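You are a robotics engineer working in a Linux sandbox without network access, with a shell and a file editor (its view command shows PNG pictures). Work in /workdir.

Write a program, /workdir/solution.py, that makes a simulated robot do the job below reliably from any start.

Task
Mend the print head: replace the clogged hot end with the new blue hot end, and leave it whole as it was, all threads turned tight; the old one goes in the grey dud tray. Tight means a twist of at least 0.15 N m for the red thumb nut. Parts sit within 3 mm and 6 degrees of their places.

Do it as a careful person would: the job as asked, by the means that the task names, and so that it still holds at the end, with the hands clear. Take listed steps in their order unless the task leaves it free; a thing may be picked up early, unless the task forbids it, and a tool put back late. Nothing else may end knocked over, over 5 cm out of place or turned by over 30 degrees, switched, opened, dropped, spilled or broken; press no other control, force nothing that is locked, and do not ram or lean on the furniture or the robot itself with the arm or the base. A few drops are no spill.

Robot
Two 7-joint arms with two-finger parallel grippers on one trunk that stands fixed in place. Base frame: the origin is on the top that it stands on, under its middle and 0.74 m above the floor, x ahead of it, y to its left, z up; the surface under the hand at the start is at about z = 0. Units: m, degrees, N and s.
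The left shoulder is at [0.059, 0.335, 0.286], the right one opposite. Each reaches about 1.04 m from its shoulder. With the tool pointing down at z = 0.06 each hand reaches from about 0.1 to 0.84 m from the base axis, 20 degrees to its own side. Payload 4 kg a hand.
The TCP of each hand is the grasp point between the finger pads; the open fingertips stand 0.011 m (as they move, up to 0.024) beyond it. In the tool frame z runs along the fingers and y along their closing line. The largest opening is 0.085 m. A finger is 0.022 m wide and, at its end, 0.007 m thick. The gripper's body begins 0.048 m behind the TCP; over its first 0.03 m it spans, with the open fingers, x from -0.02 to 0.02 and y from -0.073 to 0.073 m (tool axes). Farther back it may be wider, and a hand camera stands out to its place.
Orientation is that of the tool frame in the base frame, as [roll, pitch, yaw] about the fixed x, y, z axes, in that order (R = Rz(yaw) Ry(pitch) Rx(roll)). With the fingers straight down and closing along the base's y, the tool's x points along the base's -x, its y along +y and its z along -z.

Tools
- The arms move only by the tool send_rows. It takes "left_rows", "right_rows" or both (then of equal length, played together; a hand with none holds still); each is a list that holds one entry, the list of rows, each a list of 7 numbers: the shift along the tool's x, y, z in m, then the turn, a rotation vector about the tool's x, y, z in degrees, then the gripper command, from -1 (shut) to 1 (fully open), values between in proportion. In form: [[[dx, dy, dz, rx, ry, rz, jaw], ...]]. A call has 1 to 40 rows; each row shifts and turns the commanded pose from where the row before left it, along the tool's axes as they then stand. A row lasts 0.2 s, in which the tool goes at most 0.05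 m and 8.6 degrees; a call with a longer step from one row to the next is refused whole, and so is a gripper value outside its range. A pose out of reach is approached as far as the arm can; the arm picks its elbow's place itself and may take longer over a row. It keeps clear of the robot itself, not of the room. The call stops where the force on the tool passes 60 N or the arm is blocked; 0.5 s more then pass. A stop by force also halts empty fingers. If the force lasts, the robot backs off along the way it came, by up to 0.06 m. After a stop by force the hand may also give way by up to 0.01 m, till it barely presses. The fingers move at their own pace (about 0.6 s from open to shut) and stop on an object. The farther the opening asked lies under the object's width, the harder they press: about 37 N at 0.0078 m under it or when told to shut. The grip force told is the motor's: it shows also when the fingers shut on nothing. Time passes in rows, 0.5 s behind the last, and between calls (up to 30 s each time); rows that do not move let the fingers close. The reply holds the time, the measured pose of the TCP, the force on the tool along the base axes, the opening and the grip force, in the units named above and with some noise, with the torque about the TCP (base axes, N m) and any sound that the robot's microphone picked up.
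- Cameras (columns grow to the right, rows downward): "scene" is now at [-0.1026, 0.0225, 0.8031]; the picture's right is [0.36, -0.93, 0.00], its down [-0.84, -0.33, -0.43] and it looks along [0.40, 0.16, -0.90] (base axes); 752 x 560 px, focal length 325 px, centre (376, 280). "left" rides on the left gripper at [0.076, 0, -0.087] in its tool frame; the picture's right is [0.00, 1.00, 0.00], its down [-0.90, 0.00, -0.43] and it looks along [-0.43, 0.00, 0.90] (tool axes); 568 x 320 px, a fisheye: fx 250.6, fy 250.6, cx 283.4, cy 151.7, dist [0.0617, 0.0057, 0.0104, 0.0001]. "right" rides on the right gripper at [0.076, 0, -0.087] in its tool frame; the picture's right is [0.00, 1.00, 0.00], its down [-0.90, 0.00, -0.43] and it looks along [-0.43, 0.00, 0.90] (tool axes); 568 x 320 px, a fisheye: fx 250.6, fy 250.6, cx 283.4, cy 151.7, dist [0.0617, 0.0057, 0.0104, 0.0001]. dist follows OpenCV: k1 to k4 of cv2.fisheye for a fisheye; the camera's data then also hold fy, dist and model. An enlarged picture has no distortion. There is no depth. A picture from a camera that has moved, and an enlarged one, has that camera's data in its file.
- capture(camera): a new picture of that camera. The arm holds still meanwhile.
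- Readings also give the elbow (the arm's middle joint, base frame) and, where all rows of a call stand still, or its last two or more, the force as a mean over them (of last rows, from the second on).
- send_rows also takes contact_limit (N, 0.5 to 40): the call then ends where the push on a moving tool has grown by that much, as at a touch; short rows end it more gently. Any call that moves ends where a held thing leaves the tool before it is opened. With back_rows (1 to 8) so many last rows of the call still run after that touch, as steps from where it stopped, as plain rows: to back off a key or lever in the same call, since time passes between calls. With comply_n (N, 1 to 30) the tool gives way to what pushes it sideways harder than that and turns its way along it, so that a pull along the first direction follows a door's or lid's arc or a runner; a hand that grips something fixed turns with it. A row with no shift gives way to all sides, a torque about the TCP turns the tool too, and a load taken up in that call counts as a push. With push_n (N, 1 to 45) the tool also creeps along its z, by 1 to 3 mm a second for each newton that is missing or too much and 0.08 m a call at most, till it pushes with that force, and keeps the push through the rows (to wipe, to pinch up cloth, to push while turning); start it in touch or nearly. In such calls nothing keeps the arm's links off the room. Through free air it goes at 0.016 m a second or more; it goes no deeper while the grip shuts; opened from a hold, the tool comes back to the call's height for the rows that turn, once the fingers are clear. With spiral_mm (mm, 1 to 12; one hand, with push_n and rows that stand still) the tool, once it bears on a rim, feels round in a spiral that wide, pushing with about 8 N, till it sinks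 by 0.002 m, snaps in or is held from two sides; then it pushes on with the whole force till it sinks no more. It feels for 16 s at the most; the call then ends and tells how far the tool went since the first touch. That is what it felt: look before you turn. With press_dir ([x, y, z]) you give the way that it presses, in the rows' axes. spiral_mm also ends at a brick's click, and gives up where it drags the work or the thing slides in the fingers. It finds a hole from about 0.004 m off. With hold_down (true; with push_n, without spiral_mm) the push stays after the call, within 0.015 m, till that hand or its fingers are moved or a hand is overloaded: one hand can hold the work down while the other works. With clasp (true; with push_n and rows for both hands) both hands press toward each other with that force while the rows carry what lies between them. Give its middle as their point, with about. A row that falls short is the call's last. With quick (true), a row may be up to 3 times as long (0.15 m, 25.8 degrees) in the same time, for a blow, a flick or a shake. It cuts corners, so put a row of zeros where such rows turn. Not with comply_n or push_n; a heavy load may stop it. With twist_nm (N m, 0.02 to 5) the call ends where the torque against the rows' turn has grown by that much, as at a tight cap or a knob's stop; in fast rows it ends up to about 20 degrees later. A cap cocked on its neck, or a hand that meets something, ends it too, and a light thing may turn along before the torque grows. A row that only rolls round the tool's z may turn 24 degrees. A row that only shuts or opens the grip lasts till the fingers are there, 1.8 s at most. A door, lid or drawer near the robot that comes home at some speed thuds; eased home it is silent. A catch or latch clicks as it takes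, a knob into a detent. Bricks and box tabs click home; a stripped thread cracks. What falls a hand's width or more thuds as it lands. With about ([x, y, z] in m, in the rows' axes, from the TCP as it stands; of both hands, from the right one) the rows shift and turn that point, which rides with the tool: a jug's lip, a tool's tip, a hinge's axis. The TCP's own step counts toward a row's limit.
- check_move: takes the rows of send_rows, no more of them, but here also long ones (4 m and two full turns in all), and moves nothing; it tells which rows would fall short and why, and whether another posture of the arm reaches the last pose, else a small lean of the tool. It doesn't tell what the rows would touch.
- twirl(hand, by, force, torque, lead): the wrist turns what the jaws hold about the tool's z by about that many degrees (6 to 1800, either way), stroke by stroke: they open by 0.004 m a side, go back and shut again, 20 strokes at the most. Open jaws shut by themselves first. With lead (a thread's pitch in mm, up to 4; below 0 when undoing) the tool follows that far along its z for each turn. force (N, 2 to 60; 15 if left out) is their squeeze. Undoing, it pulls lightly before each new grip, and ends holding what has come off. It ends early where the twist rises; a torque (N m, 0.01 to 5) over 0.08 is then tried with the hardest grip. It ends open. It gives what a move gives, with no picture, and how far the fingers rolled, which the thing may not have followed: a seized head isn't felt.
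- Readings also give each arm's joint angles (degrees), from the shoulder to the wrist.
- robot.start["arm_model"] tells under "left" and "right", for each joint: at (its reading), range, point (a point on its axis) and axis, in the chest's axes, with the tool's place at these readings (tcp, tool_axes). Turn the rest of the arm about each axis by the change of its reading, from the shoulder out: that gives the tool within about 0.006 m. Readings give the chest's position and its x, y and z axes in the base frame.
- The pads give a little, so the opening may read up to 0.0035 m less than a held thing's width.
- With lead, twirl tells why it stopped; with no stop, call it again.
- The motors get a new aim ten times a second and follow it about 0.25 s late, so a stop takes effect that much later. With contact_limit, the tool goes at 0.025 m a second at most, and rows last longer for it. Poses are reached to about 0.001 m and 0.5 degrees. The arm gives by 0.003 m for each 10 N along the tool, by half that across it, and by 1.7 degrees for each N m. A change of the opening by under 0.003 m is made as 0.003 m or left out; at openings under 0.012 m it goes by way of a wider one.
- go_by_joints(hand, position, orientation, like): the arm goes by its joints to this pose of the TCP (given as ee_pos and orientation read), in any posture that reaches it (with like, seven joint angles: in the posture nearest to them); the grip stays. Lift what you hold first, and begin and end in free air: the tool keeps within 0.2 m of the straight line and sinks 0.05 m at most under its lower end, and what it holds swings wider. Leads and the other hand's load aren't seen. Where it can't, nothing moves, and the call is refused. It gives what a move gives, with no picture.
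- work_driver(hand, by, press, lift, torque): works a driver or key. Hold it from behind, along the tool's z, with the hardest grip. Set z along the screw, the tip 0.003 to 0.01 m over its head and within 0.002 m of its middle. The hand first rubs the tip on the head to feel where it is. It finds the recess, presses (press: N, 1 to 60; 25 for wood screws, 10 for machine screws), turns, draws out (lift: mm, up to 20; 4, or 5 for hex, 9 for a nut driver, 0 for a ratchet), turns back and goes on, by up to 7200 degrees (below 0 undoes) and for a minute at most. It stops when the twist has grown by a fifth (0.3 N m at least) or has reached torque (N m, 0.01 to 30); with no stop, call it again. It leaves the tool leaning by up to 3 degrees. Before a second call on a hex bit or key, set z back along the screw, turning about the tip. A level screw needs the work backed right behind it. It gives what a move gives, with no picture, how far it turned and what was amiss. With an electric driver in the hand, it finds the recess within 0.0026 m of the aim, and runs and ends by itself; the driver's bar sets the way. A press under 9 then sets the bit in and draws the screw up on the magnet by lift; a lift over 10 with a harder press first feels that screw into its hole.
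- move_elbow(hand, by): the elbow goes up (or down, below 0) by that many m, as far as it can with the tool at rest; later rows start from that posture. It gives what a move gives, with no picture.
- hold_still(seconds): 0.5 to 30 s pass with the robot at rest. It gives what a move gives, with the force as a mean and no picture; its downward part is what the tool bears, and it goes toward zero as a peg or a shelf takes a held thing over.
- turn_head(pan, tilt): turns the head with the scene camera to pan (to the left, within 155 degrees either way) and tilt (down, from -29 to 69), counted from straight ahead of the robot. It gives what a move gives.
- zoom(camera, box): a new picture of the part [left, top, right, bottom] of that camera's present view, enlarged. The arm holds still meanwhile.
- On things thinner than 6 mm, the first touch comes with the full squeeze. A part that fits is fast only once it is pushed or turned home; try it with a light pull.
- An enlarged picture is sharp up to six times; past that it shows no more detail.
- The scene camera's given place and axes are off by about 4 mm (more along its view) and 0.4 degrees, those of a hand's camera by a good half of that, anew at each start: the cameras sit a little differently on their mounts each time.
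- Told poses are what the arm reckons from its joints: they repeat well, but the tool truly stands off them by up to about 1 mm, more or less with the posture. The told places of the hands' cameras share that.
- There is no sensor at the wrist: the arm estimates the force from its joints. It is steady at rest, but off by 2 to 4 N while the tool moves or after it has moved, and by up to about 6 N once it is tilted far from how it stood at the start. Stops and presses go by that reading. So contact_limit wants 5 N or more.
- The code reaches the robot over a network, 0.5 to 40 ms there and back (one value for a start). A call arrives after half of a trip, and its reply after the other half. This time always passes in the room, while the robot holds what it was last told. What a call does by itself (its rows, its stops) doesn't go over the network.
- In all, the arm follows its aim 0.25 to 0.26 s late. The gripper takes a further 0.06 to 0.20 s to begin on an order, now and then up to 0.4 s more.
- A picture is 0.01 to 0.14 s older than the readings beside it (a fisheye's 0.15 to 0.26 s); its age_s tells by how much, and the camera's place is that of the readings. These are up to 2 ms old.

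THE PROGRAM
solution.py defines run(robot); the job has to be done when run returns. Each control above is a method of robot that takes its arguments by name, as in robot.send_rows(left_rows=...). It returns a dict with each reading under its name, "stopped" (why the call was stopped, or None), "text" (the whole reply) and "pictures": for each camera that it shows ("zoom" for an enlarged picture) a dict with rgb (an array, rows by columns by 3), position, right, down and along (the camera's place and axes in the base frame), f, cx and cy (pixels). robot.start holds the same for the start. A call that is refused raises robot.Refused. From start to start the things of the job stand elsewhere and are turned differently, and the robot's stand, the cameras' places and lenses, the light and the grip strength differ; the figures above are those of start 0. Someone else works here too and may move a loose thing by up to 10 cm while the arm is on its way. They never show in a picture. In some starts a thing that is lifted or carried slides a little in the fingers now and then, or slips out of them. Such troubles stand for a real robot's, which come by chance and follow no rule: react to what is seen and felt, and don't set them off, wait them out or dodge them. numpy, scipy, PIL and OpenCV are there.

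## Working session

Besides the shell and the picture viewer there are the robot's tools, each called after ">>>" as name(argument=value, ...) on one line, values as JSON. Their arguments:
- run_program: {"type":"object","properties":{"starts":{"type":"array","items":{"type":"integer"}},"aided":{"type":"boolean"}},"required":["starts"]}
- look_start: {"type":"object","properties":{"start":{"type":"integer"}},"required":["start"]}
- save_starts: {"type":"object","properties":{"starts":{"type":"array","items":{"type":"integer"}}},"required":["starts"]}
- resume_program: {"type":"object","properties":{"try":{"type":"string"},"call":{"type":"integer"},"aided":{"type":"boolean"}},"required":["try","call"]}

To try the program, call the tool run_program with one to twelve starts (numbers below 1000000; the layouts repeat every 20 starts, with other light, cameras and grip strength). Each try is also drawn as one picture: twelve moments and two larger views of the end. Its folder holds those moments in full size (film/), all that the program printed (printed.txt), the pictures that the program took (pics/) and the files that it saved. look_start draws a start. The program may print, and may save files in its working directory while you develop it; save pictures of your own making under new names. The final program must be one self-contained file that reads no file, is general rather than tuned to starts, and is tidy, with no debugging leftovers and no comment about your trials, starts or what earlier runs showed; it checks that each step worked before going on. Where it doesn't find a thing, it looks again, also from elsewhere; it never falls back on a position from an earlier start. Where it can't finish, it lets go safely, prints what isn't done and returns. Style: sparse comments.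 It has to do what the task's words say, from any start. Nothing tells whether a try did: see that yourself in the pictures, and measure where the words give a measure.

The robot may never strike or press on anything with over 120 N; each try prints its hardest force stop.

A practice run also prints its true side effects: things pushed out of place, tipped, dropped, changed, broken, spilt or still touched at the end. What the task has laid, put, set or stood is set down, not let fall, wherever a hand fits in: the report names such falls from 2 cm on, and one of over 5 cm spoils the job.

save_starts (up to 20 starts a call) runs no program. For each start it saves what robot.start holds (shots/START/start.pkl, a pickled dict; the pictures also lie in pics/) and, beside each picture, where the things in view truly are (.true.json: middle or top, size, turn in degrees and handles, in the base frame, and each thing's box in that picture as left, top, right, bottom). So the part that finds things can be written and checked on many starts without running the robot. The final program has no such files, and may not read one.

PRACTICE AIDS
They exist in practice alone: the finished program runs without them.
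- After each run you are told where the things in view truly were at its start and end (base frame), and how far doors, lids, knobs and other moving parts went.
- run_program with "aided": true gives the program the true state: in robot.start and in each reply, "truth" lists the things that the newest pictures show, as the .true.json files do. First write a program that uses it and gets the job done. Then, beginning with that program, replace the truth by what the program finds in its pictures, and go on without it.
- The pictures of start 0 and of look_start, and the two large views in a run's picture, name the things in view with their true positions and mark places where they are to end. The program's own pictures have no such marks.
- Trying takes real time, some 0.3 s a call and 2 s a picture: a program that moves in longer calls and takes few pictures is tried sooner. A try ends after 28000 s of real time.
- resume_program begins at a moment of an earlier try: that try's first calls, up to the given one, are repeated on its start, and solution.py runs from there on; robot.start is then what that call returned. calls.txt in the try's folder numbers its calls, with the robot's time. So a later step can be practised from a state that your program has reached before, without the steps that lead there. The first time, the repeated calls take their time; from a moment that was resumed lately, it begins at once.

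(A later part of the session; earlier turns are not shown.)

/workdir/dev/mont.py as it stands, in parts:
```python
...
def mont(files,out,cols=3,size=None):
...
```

View /workdir/start0/pics/000_scene.png

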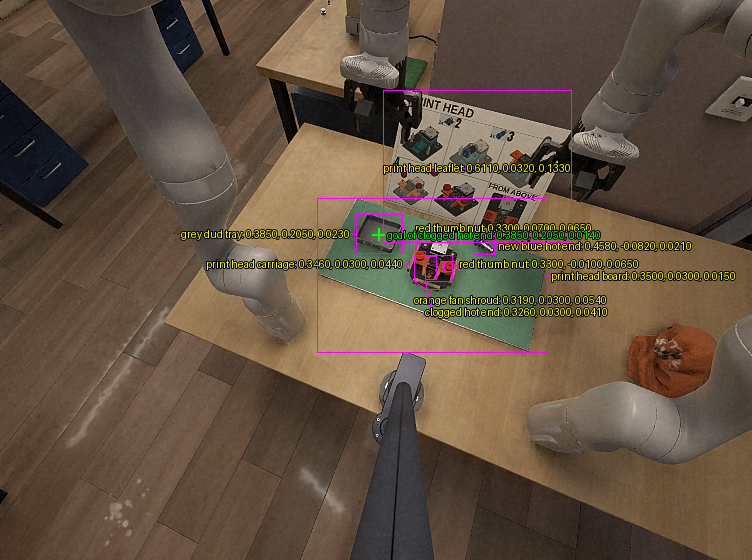

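```bash
cd /workdir; cat dev/mont.py; cat dev/e10.py; python3 - <<'E'
import pickle,glob
for s in [7,3,5,11,16,8]:
    d=pickle.load(open(f'runs/012_start{s}/data.pkl','rb'))
    print(s,[ (p['tag'],p['rgb'].shape) for p in d])
print(d[0].keys())
for t in d[0]['truth']: print(t)
E
```

```text
import sys,cv2,numpy as np
def mont(files,out,cols=3,size=None):
    ims=[cv2.imread(f) if isinstance(f,str) else f for f in files]
    if size: ims=[cv2.resize(i,None,fx=size/max(i.shape[:2]),fy=size/max(i.shape[:2]),interpolation=cv2.INTER_AREA) for i in ims]
    h=max(i.shape[0] for i in ims);w=max(i.shape[1] for i in ims)
    rows=(len(ims)+cols-1)//cols
    M=np.zeros((rows*h,cols*w,3),np.uint8)
    for k,i in enumerate(ims):
        M[k//cols*h:k//cols*h+i.shape[0],k%cols*w:k%cols*w+i.shape[1]]=i
        if isinstance(files[k],str): cv2.putText(M,files[k].split('/')[-1][:-4],(k%cols*w+3,k//cols*h+14),0,0.45,(0,255,255),1)
    cv2.imwrite(out,M)
if __name__=='__main__':
    mont(sys.argv[4:],sys.argv[1],int(sys.argv[2]),int(sys.argv[3]) or None)
import time
def run(robot):
    t0=time.time()
    L=Arm(robot,'left');R=Arm(robot,'right')
    pics=[]
    def keep(tag,r):
        p=dict(list(r['pictures'].values())[0]);p.update(tag=tag,truth=r['truth'],ee=R.last['right_ee_pos'],ori=R.last['right_orientation'],w=R.last['right_gripper_width']);pics.append(p);return r
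    def he(tag):
        t=truth(R.last,'new blue hot end');l=R.last
        if t:
            t=t[0];print(tag,'t',l['clock'],t['centre'],t['yaw'],t['tilt'],'rel',(np.array(t['centre'])-l['right_ee_pos']).round(4),'w',l['right_gripper_width'],l['right_grip_force'],' '.join(x for x in extra(l).split('|') if 'allow' not in x)[:150])
            return t
    H=np.mean([t['centre'] for t in truth(robot.start,'red thumb nut')],0)[:2]
    t=he('start')
    L.go([0.36,0.50,0.36],down())
    R.go([H[0]+0.12,H[1]-0.02,0.36],down())
    keep('over',R.zoom([90,0,480,200]));he('over')
    for g in (-180,-90,0):
        d=np.array([np.cos(np.radians(g)),np.sin(np.radians(g))])
        if g==-180:R.go([*H,0.25],down(-90))
        R.go([*(H+0.045*d),0.145],down(g))
        keep('cal',R.zoom([178,0,388,210]))
    t=he('cal')
    if t['centre'][2]>0.015:
      for k in range(3):
        g=(t['yaw']+90+250)%360-250
        if g>70:g-=180
        if t['centre'][0]>H[0]+0.1 and np.cos(np.radians(g))<-0.3: g=g+180 if g<-110 else g-180
        h=np.radians(t['yaw']+90);c=np.array(t['centre'][:2])-0.008*np.array([np.cos(h),np.sin(h)])
        R.go([*c,0.13],down((g+Rot.from_matrix(R.R@down().T).as_rotvec(degrees=True)[2])/2));R.go([*c,0.10],down(g),jaw=0.0)
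        keep('hover',R.zoom([190,40,380,230]));t2=he('hover')
        if np.linalg.norm(np.subtract(t2['centre'],t['centre']))>0.002: t=t2;continue
        R.go([*c,0.043],step=0.015);t2=he('down')
        if np.linalg.norm(np.subtract(t2['centre'],t['centre']))>0.002: t=t2;R.go([*c,0.13]);continue
        R.grip(0);he('grip')
        R.go([*c,0.075],step=0.015);he('lift')
        keep('held',R.zoom([200,100,370,270]))
        for p in ([H[0]-0.05,H[1]-0.2,0.075],[H[0]+0.05,H[1]-0.15,0.075],[H[0]-0.05,H[1]-0.2,0.075]):
            R.go([*c,0.12] if p[0]==-1 else p,step=0.02);he('carry')
        keep('held',R.zoom([200,100,370,270]));he('end')
        break
    else:
        c=np.array(t['centre'][:2]);h=t['yaw']
        R.go([c[0]-0.03,c[1],0.13],down(0))
        keep('hover',R.zoom([190,40,380,230]));t=he('hover')
        R.go([0.35,H[1]-0.1,0.25],down(0),jaw=-0.2)
        L.go([0.35,H[1]+0.2,0.33],down(-90,-60))
        robot.hold_still(seconds=0.5)
        keep('left',robot.zoom(camera='left',box=[150,0,420,270]))
        R.go([0.35,H[1]-0.1,0.25],down(-90))
        robot.hold_still(seconds=0.5)
        keep('left',robot.zoom(camera='left',box=[150,0,420,270]))
    pickle.dump(pics,open('data.pkl','wb'))
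    print('real',time.time()-t0,time.strftime('%X'))
7 [('over', (568, 568, 3)), ('cal', (568, 568, 3)), ('cal', (568, 568, 3)), ('cal', (568, 568, 3)), ('hover', (568, 568, 3)), ('left', (568, 568, 3)), ('left', (568, 568, 3))]
3 [('over', (568, 568, 3)), ('cal', (568, 568, 3)), ('cal', (568, 568, 3)), ('cal', (568, 568, 3)), ('hover', (568, 568, 3)), ('held', (568, 568, 3)), ('held', (568, 568, 3))]
5 [('over', (568, 568, 3)), ('cal', (568, 568, 3)), ('cal', (568, 568, 3)), ('cal', (568, 568, 3)), ('hover', (568, 568, 3)), ('held', (568, 568, 3)), ('held', (568, 568, 3))]
11 [('over', (568, 568, 3)), ('cal', (568, 568, 3)), ('cal', (568, 568, 3)), ('cal', (568, 568, 3)), ('hover', (568, 568, 3)), ('held', (568, 568, 3)), ('held', (568, 568, 3))]
16 [('over', (568, 568, 3)), ('cal', (568, 568, 3)), ('cal', (568, 568, 3)), ('cal', (568, 568, 3)), ('hover', (568, 568, 3)), ('held', (568, 568, 3)), ('held', (568, 568, 3))]
8 [('over', (568, 568, 3)), ('cal', (568, 568, 3)), ('cal', (568, 568, 3)), ('cal', (568, 568, 3)), ('hover', (568, 568, 3)), ('held', (568, 568, 3)), ('held', (568, 568, 3))]
dict_keys(['position', 'right', 'down', 'along', 'f', 'cx', 'cy', 'age_s', 'rgb', 'tag', 'truth', 'ee', 'ori', 'w'])
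{'name': 'new blue hot end', 'centre': [0.46, -0.193, 0.021], 'size': [0.022, 0.066, 0.022], 'yaw': -22.0, 'tilt': 0, 'foot_top_z': [0.01, 0.032]}
{'name': 'orange fan shroud', 'centre': [0.319, -0.12, 0.054], 'size': [0.1, 0.054, 0.026], 'yaw': -90.0, 'tilt': 0, 'foot_top_z': [0.041, 0.067]}
{'name': 'red thumb nut', 'centre': [0.33, -0.08, 0.065], 'size': [0.024, 0.024, 0.017], 'yaw': -90.0, 'tilt': 0, 'foot_top_z': [0.057, 0.074]}
{'name': 'red thumb nut', 'centre': [0.33, -0.16, 0.065], 'size': [0.024, 0.024, 0.017], 'yaw': -90.0, 'tilt': 0, 'foot_top_z': [0.057, 0.074]}
{'name': 'clogged hot end', 'centre': [0.326, -0.12, 0.041], 'size': [0.022, 0.066, 0.022], 'yaw': -90.0, 'tilt': 0, 'foot_top_z': [0.03, 0.052]}
{'name': 'dud tray', 'top': [0.385, 0.055, 0.014], 'size': [0.104, 0.084], 'yaw': -90.0}
{'name': 'print head leaflet', 'centre': [0.618, -0.137, 0.133], 'size': [0.42, 0.193, 0.265], 'yaw': -92.0, 'tilt': 0, 'foot_top_z': [0.0, 0.265]}
{'name': 'print head carriage', 'centre': [0.346, -0.12, 0.044], 'size': [0.104, 0.116, 0.044], 'yaw': -90.0, 'tilt': 0, 'foot_top_z': [0.022, 0.066]}
{'name': 'print head board', 'centre': [0.35, -0.12, 0.015], 'size': [0.58, 0.28, 0.03], 'yaw': -90.0, 'tilt': 0, 'foot_top_z': [0.0, 0.03]}
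{'name': 'grey dud tray', 'centre': [0.385, 0.055, 0.023], 'size': [0.11, 0.09, 0.026], 'yaw': -90.0, 'tilt': 0, 'foot_top_z': [0.01, 0.036]}
```

```bash
cd /workdir; mkdir -p v; python3 - <<'E'
import pickle,sys,cv2
sys.path.insert(0,'dev')
from mont import mont
ims=[]
for s in [7,3,5,11,16,8]:
    d=pickle.load(open(f'runs/012_start{s}/data.pkl','rb'))
    ims.append(d[0]['rgb'][...,::-1].copy())
mont(ims,'v/over.png',3,None)
ims=[]
for s in [3,11,8]:
    d=pickle.load(open(f'runs/012_start{s}/data.pkl','rb'))
    ims+= [p['rgb'][...,::-1].copy() for p in d[1:4]]
mont(ims,'v/cal.png',3,500)
E
```

```text
(no output)
```

View /workdir/v/over.png

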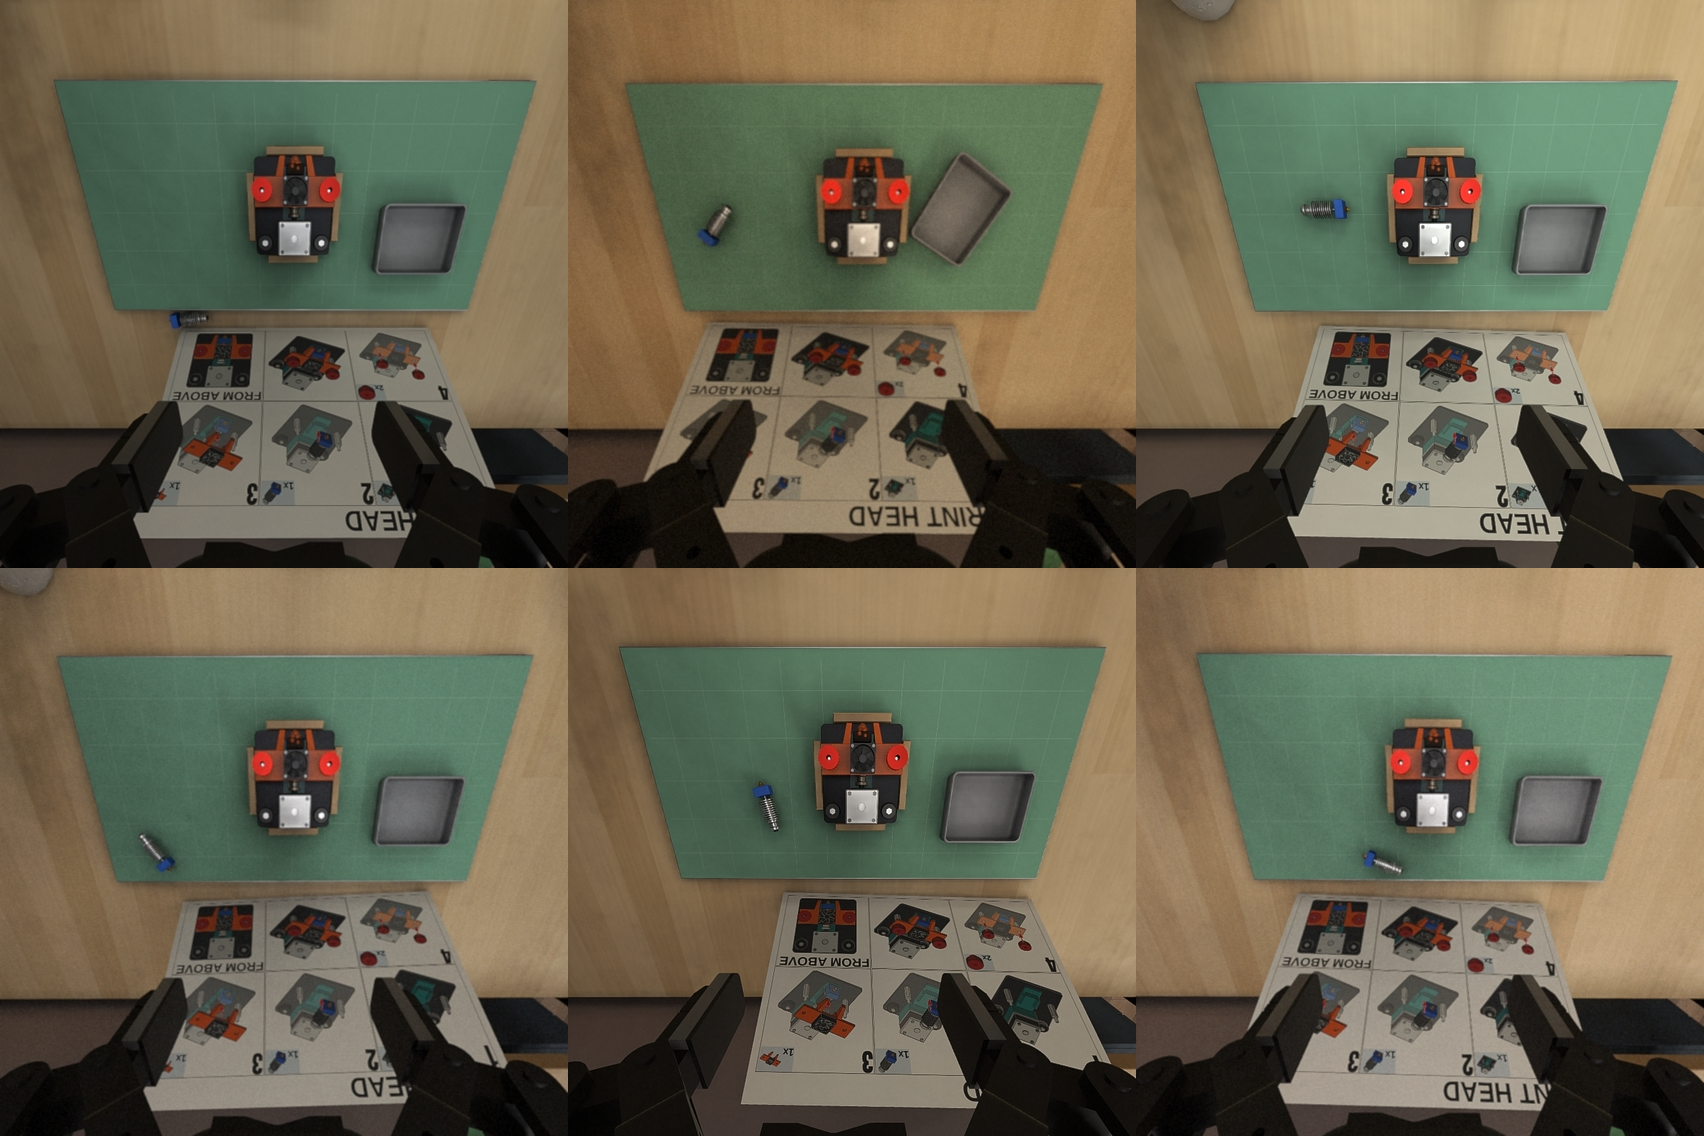

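View /workdir/v/cal.png

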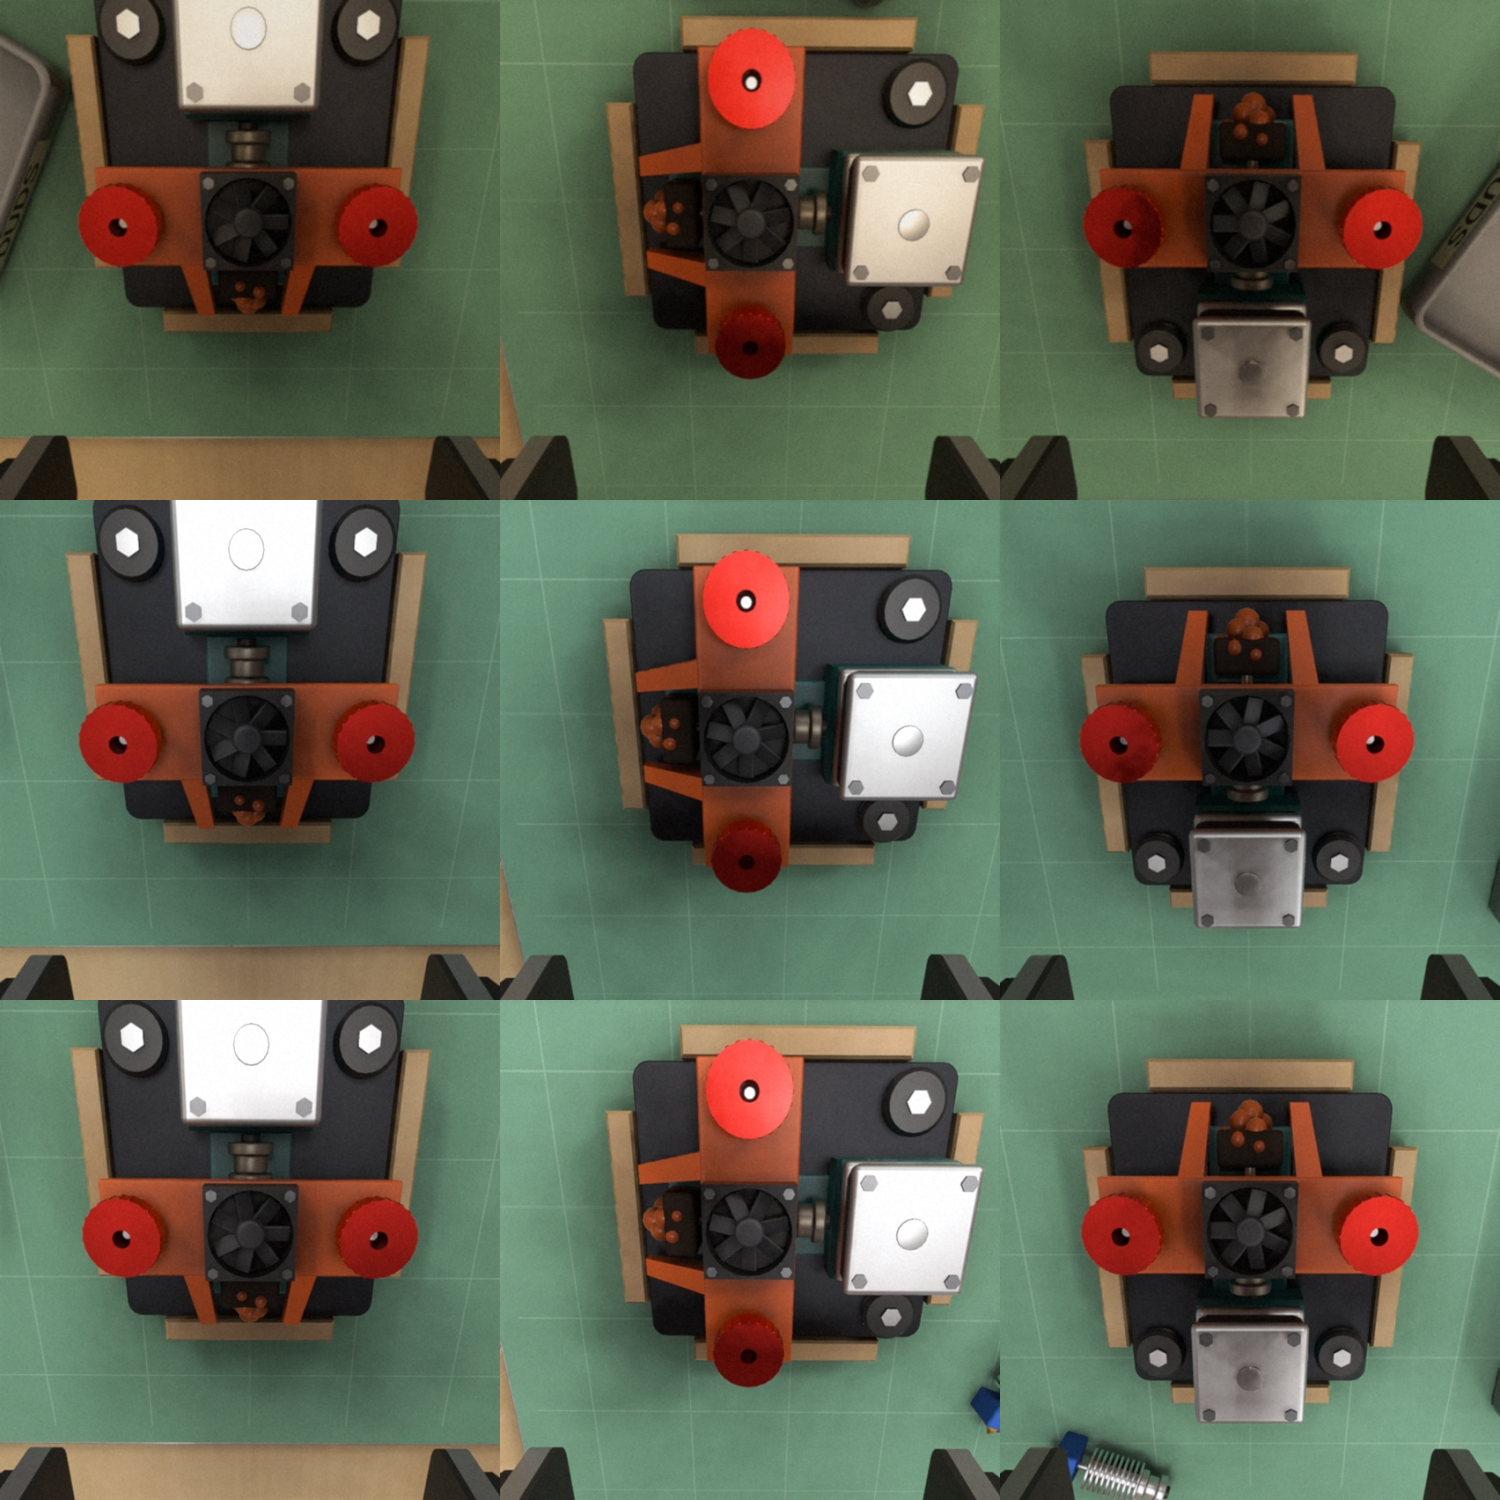

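```bash
cd /workdir; ls runs/008_start0/pics/*_zoom.png | tr '\n' ' '; python3 dev/mont.py v/a.png 5 340 $(ls runs/008_start0/pics/*_zoom.png | tail -25); python3 - <<'E'
import pickle,sys,cv2
sys.path.insert(0,'dev')
from mont import mont
ims=[]
for s in [3,5,11,16,8]:
    d=pickle.load(open(f'runs/012_start{s}/data.pkl','rb'))
    ims+= [p['rgb'][...,::-1].copy() for p in d[4:7]]
mont(ims,'v/held.png',5,340)
E
```

```text
runs/008_start0/pics/126_zoom.png runs/008_start0/pics/130_zoom.png runs/008_start0/pics/135_zoom.png runs/008_start0/pics/140_zoom.png runs/008_start0/pics/144_zoom.png runs/008_start0/pics/150_zoom.png runs/008_start0/pics/156_zoom.png runs/008_start0/pics/160_zoom.png runs/008_start0/pics/163_zoom.png runs/008_start0/pics/173_zoom.png runs/008_start0/pics/179_zoom.png runs/008_start0/pics/182_zoom.png runs/008_start0/pics/186_zoom.png runs/008_start0/pics/191_zoom.png runs/008_start0/pics/201_zoom.png runs/008_start0/pics/206_zoom.png runs/008_start0/pics/209_zoom.png runs/008_start0/pics/213_zoom.png runs/008_start0/pics/217_zoom.png runs/008_start0/pics/221_zoom.png runs/008_start0/pics/224_zoom.png runs/008_start0/pics/227_zoom.png runs/008_start0/pics/230_zoom.png 
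```

View /workdir/v/a.png

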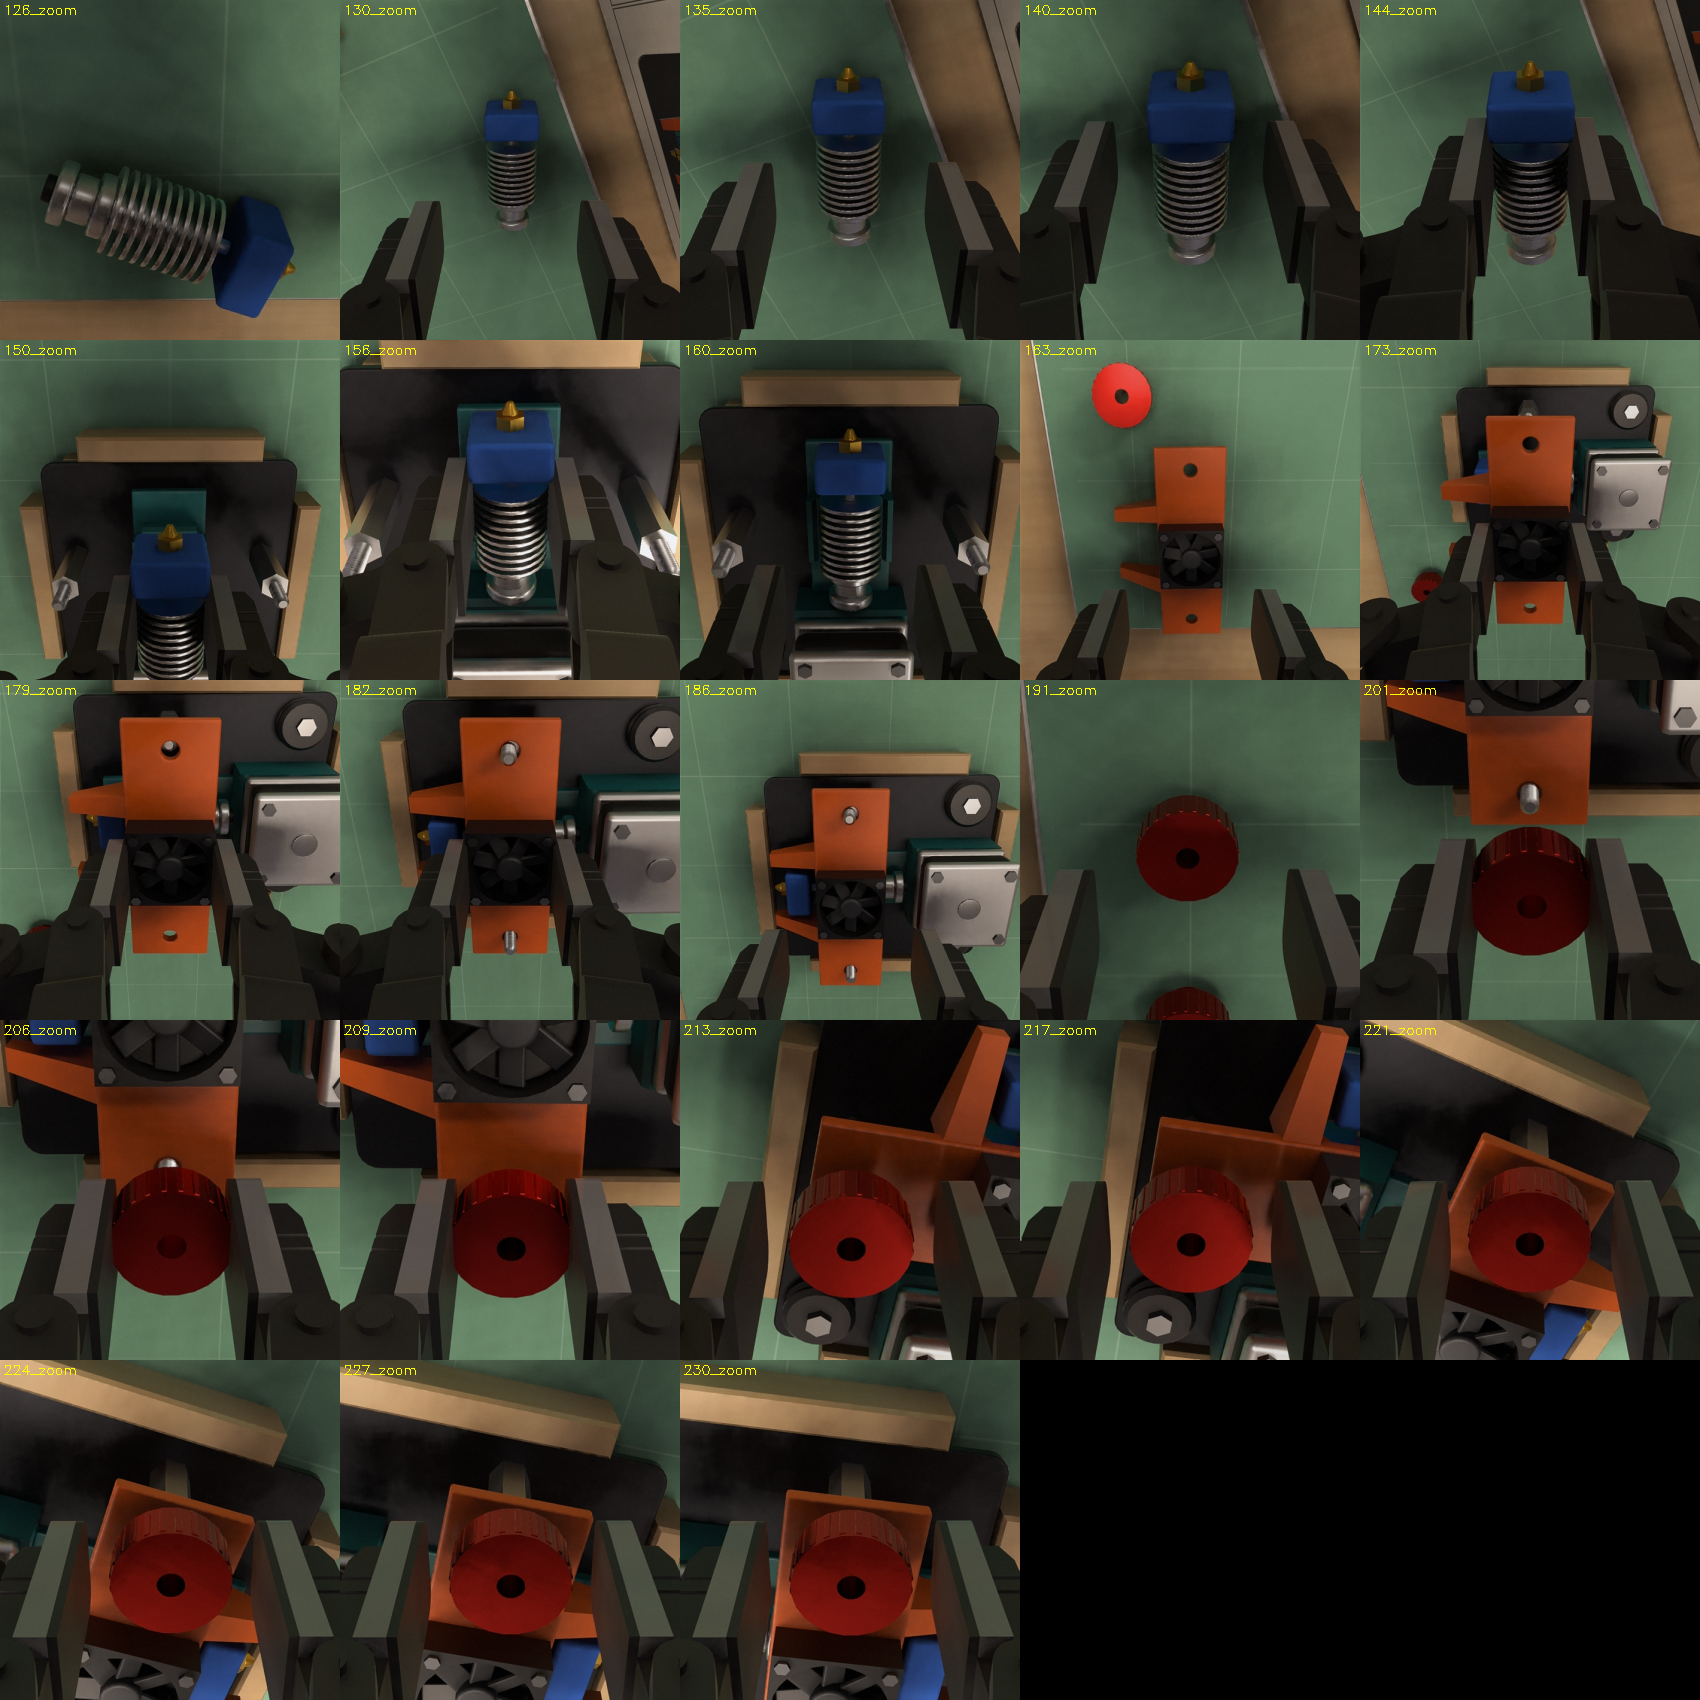

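View /workdir/v/held.png

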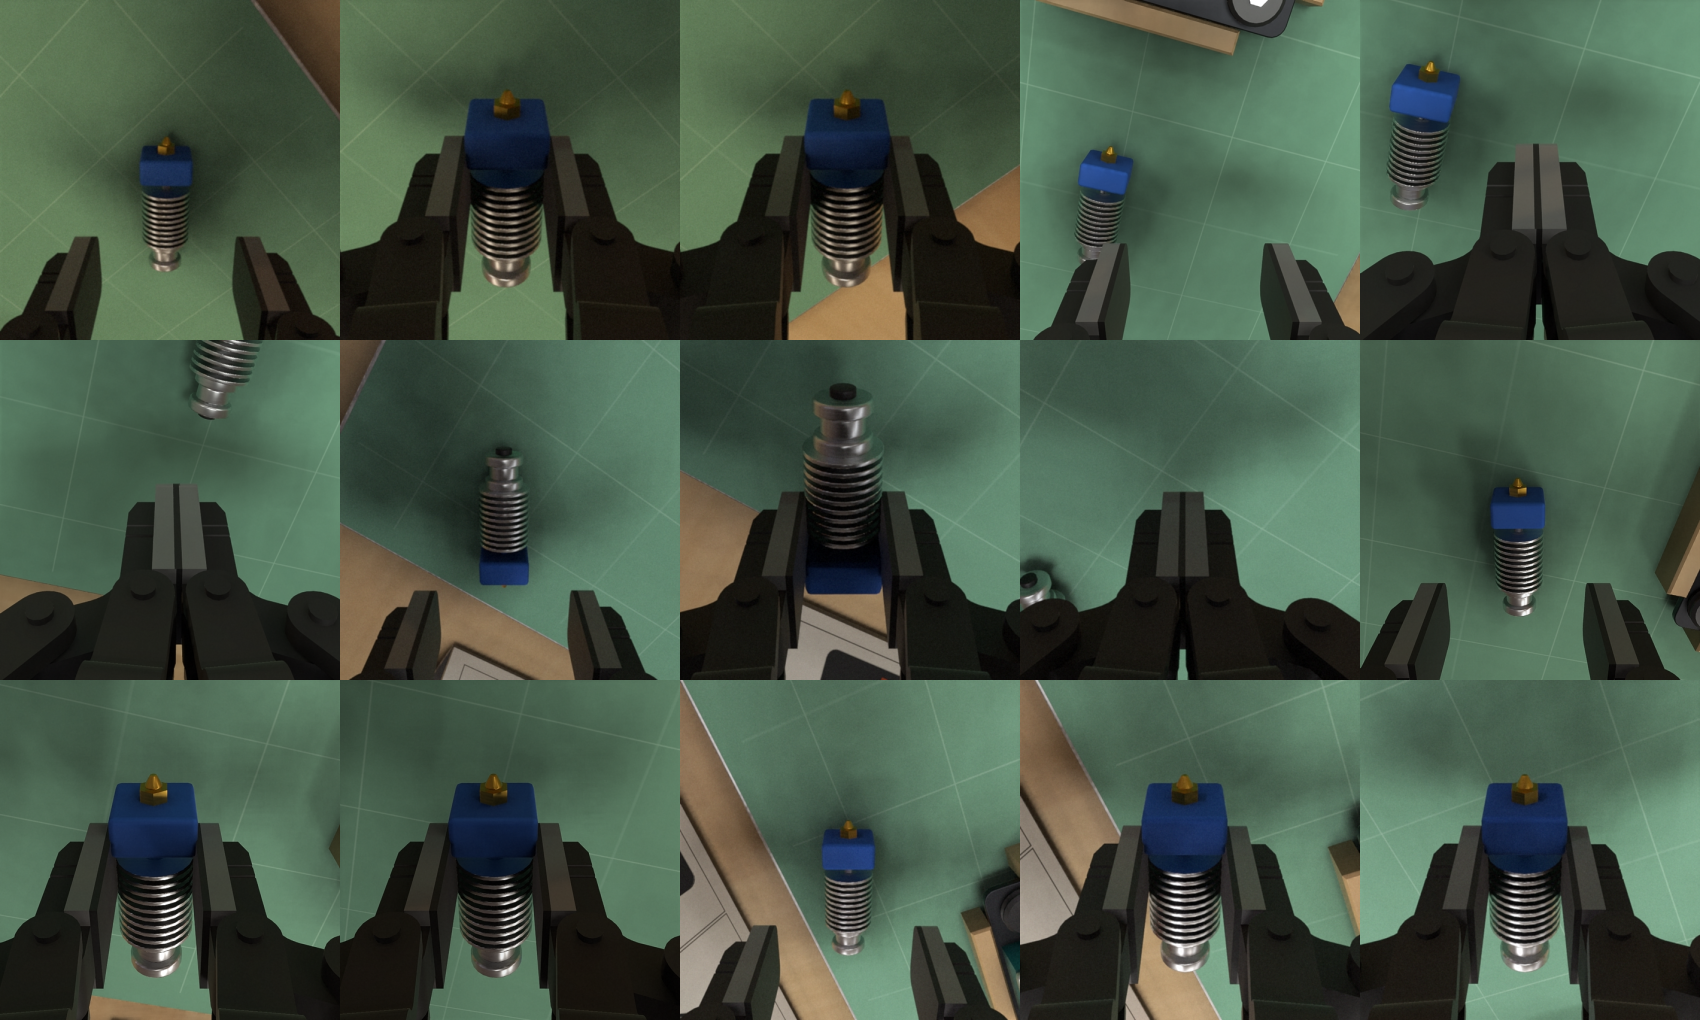

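```bash
cd /workdir
python3 - <<'E'
import json,glob,numpy as np,pickle
for s in range(20):
    T={}
    for f in glob.glob(f'shots/{s}/pics/*.true.json'):
        d=json.load(open(f)); d=d if isinstance(d,list) else d.get('things',d)
        for t in d: T.setdefault(t['name'],t)
    c=np.array(T['print head carriage']['centre'])-[.016,0,0]
    def rel(n):
        t=T.get(n); 
        return None if t is None else (tuple(int(round(v)) for v in (np.array(t['centre'])-[c[0],c[1],0])*1000),t['yaw'],t['tilt'])
    print(s,c[:2].round(3),'new',rel('new blue hot end'),'leaf',rel('print head leaflet'),'tray',rel('grey dud tray'),[ (n,rel(n)[0]) for n in T if not any(k in n for k in('print head','hot end','tray','nut','shroud'))])
st=pickle.load(open('shots/0/start.pkl','rb'))
print(st.keys())
for j in st['arm_model']['right']['joints'] if 'joints' in st['arm_model']['right'] else st['arm_model']['right'].items(): print(j)
print({k:v for k,v in st['arm_model']['right'].items() if k!='joints'})
print({k:v for k,v in st['pictures']['right'].items() if k!='rgb'})
E
sed -n 1,14p runs/012_start5/calls.txt | cut -c1-260
```

```text
0 [0.33 0.03] new ((128, -112, 21), 158.0, 0) leaf ((281, 2, 133), -89.0, 0) tray ((55, 175, 23), -90.0, 0) []
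1 [ 0.33 -0.02] new ((93, -117, 21), -21.0, 0) leaf ((284, -3, 133), -93.0, 0) tray ((55, 175, 23), -90.0, 0) []
1 4.2 s send_rows
2 6.0 s send_rows
3 7.0 s hold_still
4 7.0 s zoom
5 10.0 s send_rows
6 13.0 s send_rows
7 14.0 s hold_still
8 14.0 s zoom
9 16.9 s send_rows
10 17.9 s hold_still
11 17.9 s zoom
12 20.9 s send_rows
13 21.9 s hold_still
14 21.9 s zoomTraceback (most recent call last):
  File "<stdin>", line 11, in <module>
  File "<stdin>", line 10, in rel
KeyError: 'yaw'
```

```bash
cd /workdir; python3 - <<'E'
import json,glob,numpy as np,pickle
for s in range(20):
    T={}
    for f in glob.glob(f'shots/{s}/pics/*.true.json'):
        d=json.load(open(f)); d=d if isinstance(d,list) else d.get('things',d)
        for t in d:
            if 'centre' in t: T.setdefault(t['name'],t)
    c=np.array(T['print head carriage']['centre'])-[.016,0,0]
    def rel(n):
        t=T.get(n); 
        return None if t is None else (tuple(int(round(v)) for v in (np.array(t['centre'])-[c[0],c[1],0])*1000),t.get('yaw'),t.get('tilt'))
    print(s,c[:2].round(3),'new',rel('new blue hot end'),'leaf',rel('print head leaflet'),'tray',rel('grey dud tray'),[ (n,rel(n)[0]) for n in T if not any(k in n for k in('print head','hot end','tray','nut','shroud'))])
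st=pickle.load(open('shots/0/start.pkl','rb'))
print(st.keys())
print(st['arm_model']['right'])
print({k:v for k,v in st['pictures']['right'].items() if k!='rgb'})
d=pickle.load(open('runs/012_start5/data.pkl','rb'))
for p in d: print(p['tag'],p['ee'],p['ori'])
E
cat runs/012_start5/printed.txt | cut -c1-200 | head
```

```text
0 [0.33 0.03] new ((128, -112, 21), 158.0, 0) leaf ((281, 2, 133), -89.0, 0) tray ((55, 175, 23), -90.0, 0) []
1 [ 0.33 -0.02] new ((93, -117, 21), -21.0, 0) leaf ((284, -3, 133), -93.0, 0) tray ((55, 175, 23), -90.0, 0) []
2 [ 0.33 -0.12] new ((42, -208, 21), 120.0, 0) leaf ((283, -41, 133), -87.0, 0) tray ((55, 175, 23), -90.0, 0) [('orange club t-shirt', (-15, -614, 33))]
3 [ 0.33 -0.02] new ((35, -206, 21), 47.0, 0) leaf ((279, -48, 133), -91.0, 0) tray ((20, 131, 23), -30.0, 0) []
4 [ 0.33 -0.02] new ((26, -129, 21), 151.0, 0) leaf ((276, -20, 133), -91.0, 0) tray ((55, 175, 23), -90.0, 0) []
5 [ 0.28 -0.07] new ((15, -148, 21), -179.0, 0) leaf ((288, 19, 133), -92.0, 0) tray ((55, 175, 23), -90.0, 0) []
6 [0.28 0.03] new ((46, -208, 21), -81.0, 0) leaf ((284, 1, 133), -92.0, 0) tray ((55, 175, 23), -90.0, 0) []
7 [ 0.33 -0.02] new ((174, -170, 11), -72.0, 90) leaf ((287, 24, 133), -90.0, 0) tray ((55, 175, 23), -90.0, 0) []
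8 [ 0.33 -0.12] new ((130, -73, 21), -22.0, 0) leaf ((288, -17, 133), -92.0, 0) tray ((55, 175, 23), -90.0, 0) []
9 [ 0.33 -0.12] new ((57, -197, 21), 95.0, 0) leaf ((291, -37, 133), -89.0, 0) tray ((55, 175, 23), -90.0, 0) [('orange club t-shirt', (-15, -614, 33))]
10 [ 0.33 -0.02] new ((76, -120, 21), 99.0, 0) leaf ((283, -4, 133), -93.0, 0) tray ((55, 175, 23), -90.0, 0) []
11 [ 0.28 -0.02] new ((111, -209, 21), 124.0, 0) leaf ((283, 27, 133), -88.0, 0) tray ((55, 175, 23), -90.0, 0) []
12 [0.28 0.03] new ((59, -207, 21), -34.0, 0) leaf ((285, 0, 133), -90.0, 0) tray ((55, 175, 23), -90.0, 0) []
13 [0.33 0.03] new ((128, -188, 21), -97.0, 0) leaf ((279, -81, 133), -90.0, 0) tray ((55, 175, 23), -90.0, 0) []
14 [ 0.28 -0.02] new ((28, -163, 21), 66.0, 0) leaf ((287, -32, 133), -91.0, 0) tray ((55, 175, 23), -90.0, 0) []
15 [ 0.33 -0.07] new ((138, -188, 21), 40.0, 0) leaf ((292, 62, 133), -90.0, 0) tray ((55, 175, 23), -90.0, 0) []
16 [0.33 0.08] new ((53, -131, 21), -77.0, 0) leaf ((286, 81, 133), -92.0, 0) tray ((55, 175, 23), -90.0, 0) [('folded cleaning cloth', (610, 330, 130))]
17 [ 0.28 -0.02] new ((98, -72, 21), 1.0, 0) leaf ((288, 70, 133), -90.0, 0) tray ((55, 175, 23), -90.0, 0) []
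18 [0.28 0.03] new ((44, -193, 21), 71.0, 0) leaf ((283, -16, 133), -87.0, 0) tray ((55, 175, 23), -90.0, 0) []
19 [ 0.33 -0.07] new ((112, -154, 21), -134.0, 0) leaf ((286, 38, 133), -87.0, 0) tray ((55, 175, 23), -90.0, 0) []
dict_keys(['stopped', 'text', 'clock', 'left_ee_pos', 'left_orientation', 'left_wrist_force', 'left_torque', 'left_gripper_width', 'left_grip_force', 'left_joint angles', 'left_elbow', 'right_ee_pos', 'right_orientation', 'right_wrist_force', 'right_torque', 'right_gripper_width', 'right_grip_force', 'right_joint angles', 'right_elbow', 'chest position', 'chest axes', 'head pan, tilt', 'pictures', 'arm_model'])
{'at': [-2.22, 19.6, -39.06, 87.44, 12.51, 77.4, 142.06], 'range': [[-175.0, 175.0], [-126.0, 126.0], [-175.0, 175.0], [2.0, 145.0], [-175.0, 175.0], [-117.0, 117.0], [-175.0, 175.0]], 'point': [[0.06, -0.33, -0.1283], [0.0598, -0.3354, 0.0], [0.1301, -0.3445, 0.1982], [0.197, -0.3421, 0.3978], [0.3538, -0.2119, 0.3536], [0.4352, -0.1482, 0.3305], [0.4351, -0.1481, 0.1631]], 'axis': [[0.0, 0.0, 1.0], [0.0387, 0.9993, 0.0], [-0.3351, 0.013, -0.9421], [-0.5631, 0.7989, 0.2113], [-0.7695, -0.6002, 0.2182], [-0.615, 0.7885, -0.0001], [-0.0001, 0.0001, 1.0]], 'slides': [False, False, False, False, False, False, False], 'tcp': [0.4351, -0.1481, 0.021], 'tool_axes': [[-1.0, -0.0002, -0.0001], [-0.0002, 1.0, -0.0001], [0.0001, -0.0001, -1.0]]}
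{'position': array([ 0.36  , -0.1492,  0.3932]), 'right': array([ 5.e-04,  1.e+00, -1.e-04]), 'down': array([ 9.027e-01, -3.000e-04,  4.304e-01]), 'along': array([ 4.304e-01, -3.000e-04, -9.027e-01]), 'f': 250.6, 'cx': 283.4, 'cy': 151.7, 'fy': 250.6, 'dist': array([0.0617, 0.0057, 0.0104, 0.0001]), 'model': 'fisheye', 'age_s': 0.164}
over [0.4004, -0.0904, 0.3599] [179.9, 0.0, 180.0]
cal [0.2435, -0.0703, 0.1616] [-179.8, -0.1, 13.9]
cal [0.2979, -0.1027, 0.1618] [179.5, -0.3, 103.7]
cal [0.3315, -0.0485, 0.1622] [179.8, 0.1, -166.2]
hover [0.3359, -0.1919, 0.1165] [-180.0, -0.2, 104.8]
held [0.3354, -0.1912, 0.0916] [-180.0, -0.2, 104.8]
held [0.2869, -0.2651, 0.0905] [-180.0, -0.2, 104.8]
start t 0.0 [0.295, -0.218, 0.021] -179.0 0 rel [-0.0566  0.0787 -0.3478] w 0.0851 0.2 
over t 7.0 [0.295, -0.218, 0.021] -179.0 0 rel [-0.1054 -0.1276 -0.3389] w 0.0851 0.0 
cal t 21.9 [0.295, -0.218, 0.021] -179.0 0 rel [-0.0365 -0.1695 -0.1412] w 0.0851 0.0 
hover t 26.3 [0.295, -0.218, 0.021] -179.0 0 rel [-0.0409 -0.0261 -0.0955] w 0.0423 0.0 
down t 27.6 [0.295, -0.218, 0.021] -179.0 0 rel [-0.0403 -0.0268 -0.0382] w 0.0423 0.0 
grip t 28.8 [0.295, -0.218, 0.021] -179.0 0 rel [-0.0404 -0.0268 -0.0381] w 0.0 31.6 
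lift t 29.9 [0.295, -0.218, 0.021] -179.0 0 rel [-0.0406 -0.0268 -0.0706] w 0.0 31.4 
carry t 32.4 [0.295, -0.218, 0.021] -179.0 0 rel [ 0.0084  0.0475 -0.0701] w 0.0 31.7 
carry t 34.1 [0.295, -0.218, 0.021] -179.0 0 rel [-0.0774 -0.0253 -0.0702] w 0.0 31.8 
carry t 35.8 [0.295, -0.218, 0.021] -179.0 0 rel [ 0.0084  0.0475 -0.0695] w 0.0 31.4 
```

```bash
cd /workdir; cat > /tmp/c.py <<'E'
import pickle,numpy as np,cv2
np.set_printoptions(precision=2,suppress=True,linewidth=200)
def proj(p,X):
    d=np.array(X)/1000-p['position'];z=d@p['along']
    return p['cx']+p['f']*(d@p['right'])/z,p['cy']+p['f']*(d@p['down'])/z
def col(p,X,r=2):
    u,v=map(lambda a:int(round(a)),proj(p,X))
    if not(r<=u<568-r and r<=v<568-r): return np.full(3,np.nan)
    return p['rgb'][v-r:v+r+1,u-r:u+r+1].reshape(-1,3).mean(0)
for s in [7,3,5,11,16,8]:
    d=pickle.load(open(f'runs/012_start{s}/data.pkl','rb'))
    T={t['name']:t for t in d[0]['truth']}
    H=np.array(T['print head carriage']['centre'])*1000-[16,0,0];H[2]=0
    o=d[0]
    mat=np.median([col(o,H+[x,y,10]) for x in(-90,-60,120) for y in(-250,-150,100,250)],0)
    g=np.array([100,150,120])/mat; g/=g.mean()
    print(s,'mat',mat,'gain',g)
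    def pr(n,c):
        c=c*g; print('   %-8s'%n,c.round(),c/c.sum())
    pr('tray',col(o,np.array(T['grey dud tray']['centre'])*1000));pr('wood',col(o,H+[-150,0,0]));pr('paper',col(o,H+[195,20,12],1))
    for p in d[2:3]:
        pr('nutL',col(p,H+[7,40,74]));pr('nutR',col(p,H+[7,-40,74]));pr('shr',col(p,H+[0,22,57]));pr('shrR',col(p,H+[0,-21,57]));pr('plate',col(p,H+[-30,40,26]));pr('mat',col(p,H+[0,-110,10]))
E
python3 /tmp/c.py
```

```text
7 mat [ 76.4 108.   88.3] gain [0.97 1.03 1.  ]
   tray     [ 97. 105. 103.] [0.32 0.34 0.34]
   wood     [144. 132.  96.] [0.39 0.35 0.26]
   paper    [105. 107.  94.] [0.34 0.35 0.31]
   nutL     [246.  73.  63.] [0.65 0.19 0.16]
   nutR     [56.  6.  4.] [0.85 0.08 0.07]
   shr      [122.  65.  42.] [0.53 0.28 0.18]
   shrR     [101.  53.  33.] [0.54 0.28 0.18]
   plate    [40. 43. 45.] [0.31 0.34 0.35]
   mat      [ 79. 119.  95.] [0.27 0.41 0.32]
3 mat [ 85.96 108.7   78.32] gain [0.86 1.02 1.13]
   tray     [102. 110. 108.] [0.32 0.34 0.34]
   wood     [142. 132.  94.] [0.39 0.36 0.26]
   paper    [92. 95. 83.] [0.34 0.35 0.31]
   nutL     [208.  82.  77.] [0.57 0.22 0.21]
   nutR     [54.  6.  6.] [0.81 0.1  0.09]
   shr      [102.  55.  34.] [0.54 0.29 0.18]
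   shrR     [90. 46. 27.] [0.55 0.28 0.16]
   plate    [36. 38. 38.] [0.32 0.34 0.34]
   mat      [ 67. 101.  81.] [0.27 0.41 0.33]
5 mat [102.1  142.78 115.16] gain [0.96 1.03 1.02]
   tray     [126. 138. 135.] [0.32 0.35 0.34]
   wood     [176. 164. 119.] [0.38 0.36 0.26]
   paper    [133. 137. 121.] [0.34 0.35 0.31]
   nutL     [243.  64.  52.] [0.68 0.18 0.14]
   nutR     [87. 14. 10.] [0.78 0.13 0.09]
   shr      [128.  70.  44.] [0.53 0.29 0.18]
   shrR     [98. 44. 16.] [0.62 0.28 0.1 ]
   plate    [50. 54. 56.] [0.31 0.34 0.35]
   mat      [ 88. 132. 106.] [0.27 0.41 0.33]
11 mat [ 86.  118.4  98.7] gain [0.96 1.04 1.  ]
   tray     [107. 117. 113.] [0.32 0.35 0.34]
   wood     [147. 135.  97.] [0.39 0.36 0.26]
   paper    [102. 107.  93.] [0.34 0.35 0.31]
   nutL     [243. 103.  90.] [0.56 0.24 0.21]
   nutR     [74. 10.  7.] [0.81 0.11 0.07]
   shr      [126.  72.  50.] [0.51 0.29 0.2 ]
   shrR     [86. 53. 39.] [0.49 0.3  0.22]
   plate    [48. 53. 54.] [0.31 0.34 0.35]
   mat      [ 80. 121.  96.] [0.27 0.41 0.32]
16 mat [ 82.2  111.28  89.14] gain [0.93 1.03 1.03]
   tray     [102. 110. 108.] [0.32 0.34 0.34]
   wood     [151. 140. 102.] [0.38 0.36 0.26]
   paper    [109. 112. 100.] [0.34 0.35 0.31]
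   nutL     [220.  70.  60.] [0.63 0.2  0.17]
   nutR     [59.  7.  5.] [0.84 0.1  0.07]
   shr      [114.  59.  35.] [0.55 0.28 0.17]
   shrR     [98. 49. 28.] [0.56 0.28 0.16]
   plate    [34. 37. 38.] [0.31 0.34 0.35]
   mat      [ 73. 110.  88.] [0.27 0.41 0.32]
8 mat [104.1  140.22 115.16] gain [0.94 1.04 1.02]
   tray     [121. 132. 129.] [0.32 0.35 0.34]
   wood     [172. 162. 119.] [0.38 0.36 0.26]
   paper    [120. 123. 105.] [0.34 0.35 0.3 ]
   nutL     [239. 116. 106.] [0.52 0.25 0.23]
   nutR     [84. 12.  8.] [0.8  0.12 0.08]
   shr      [146.  81.  54.] [0.52 0.29 0.19]
   shrR     [104.  59.  41.] [0.51 0.29 0.2 ]
   plate    [52. 57. 58.] [0.31 0.34 0.35]
   mat      [ 93. 141. 113.] [0.27 0.41 0.33]
```

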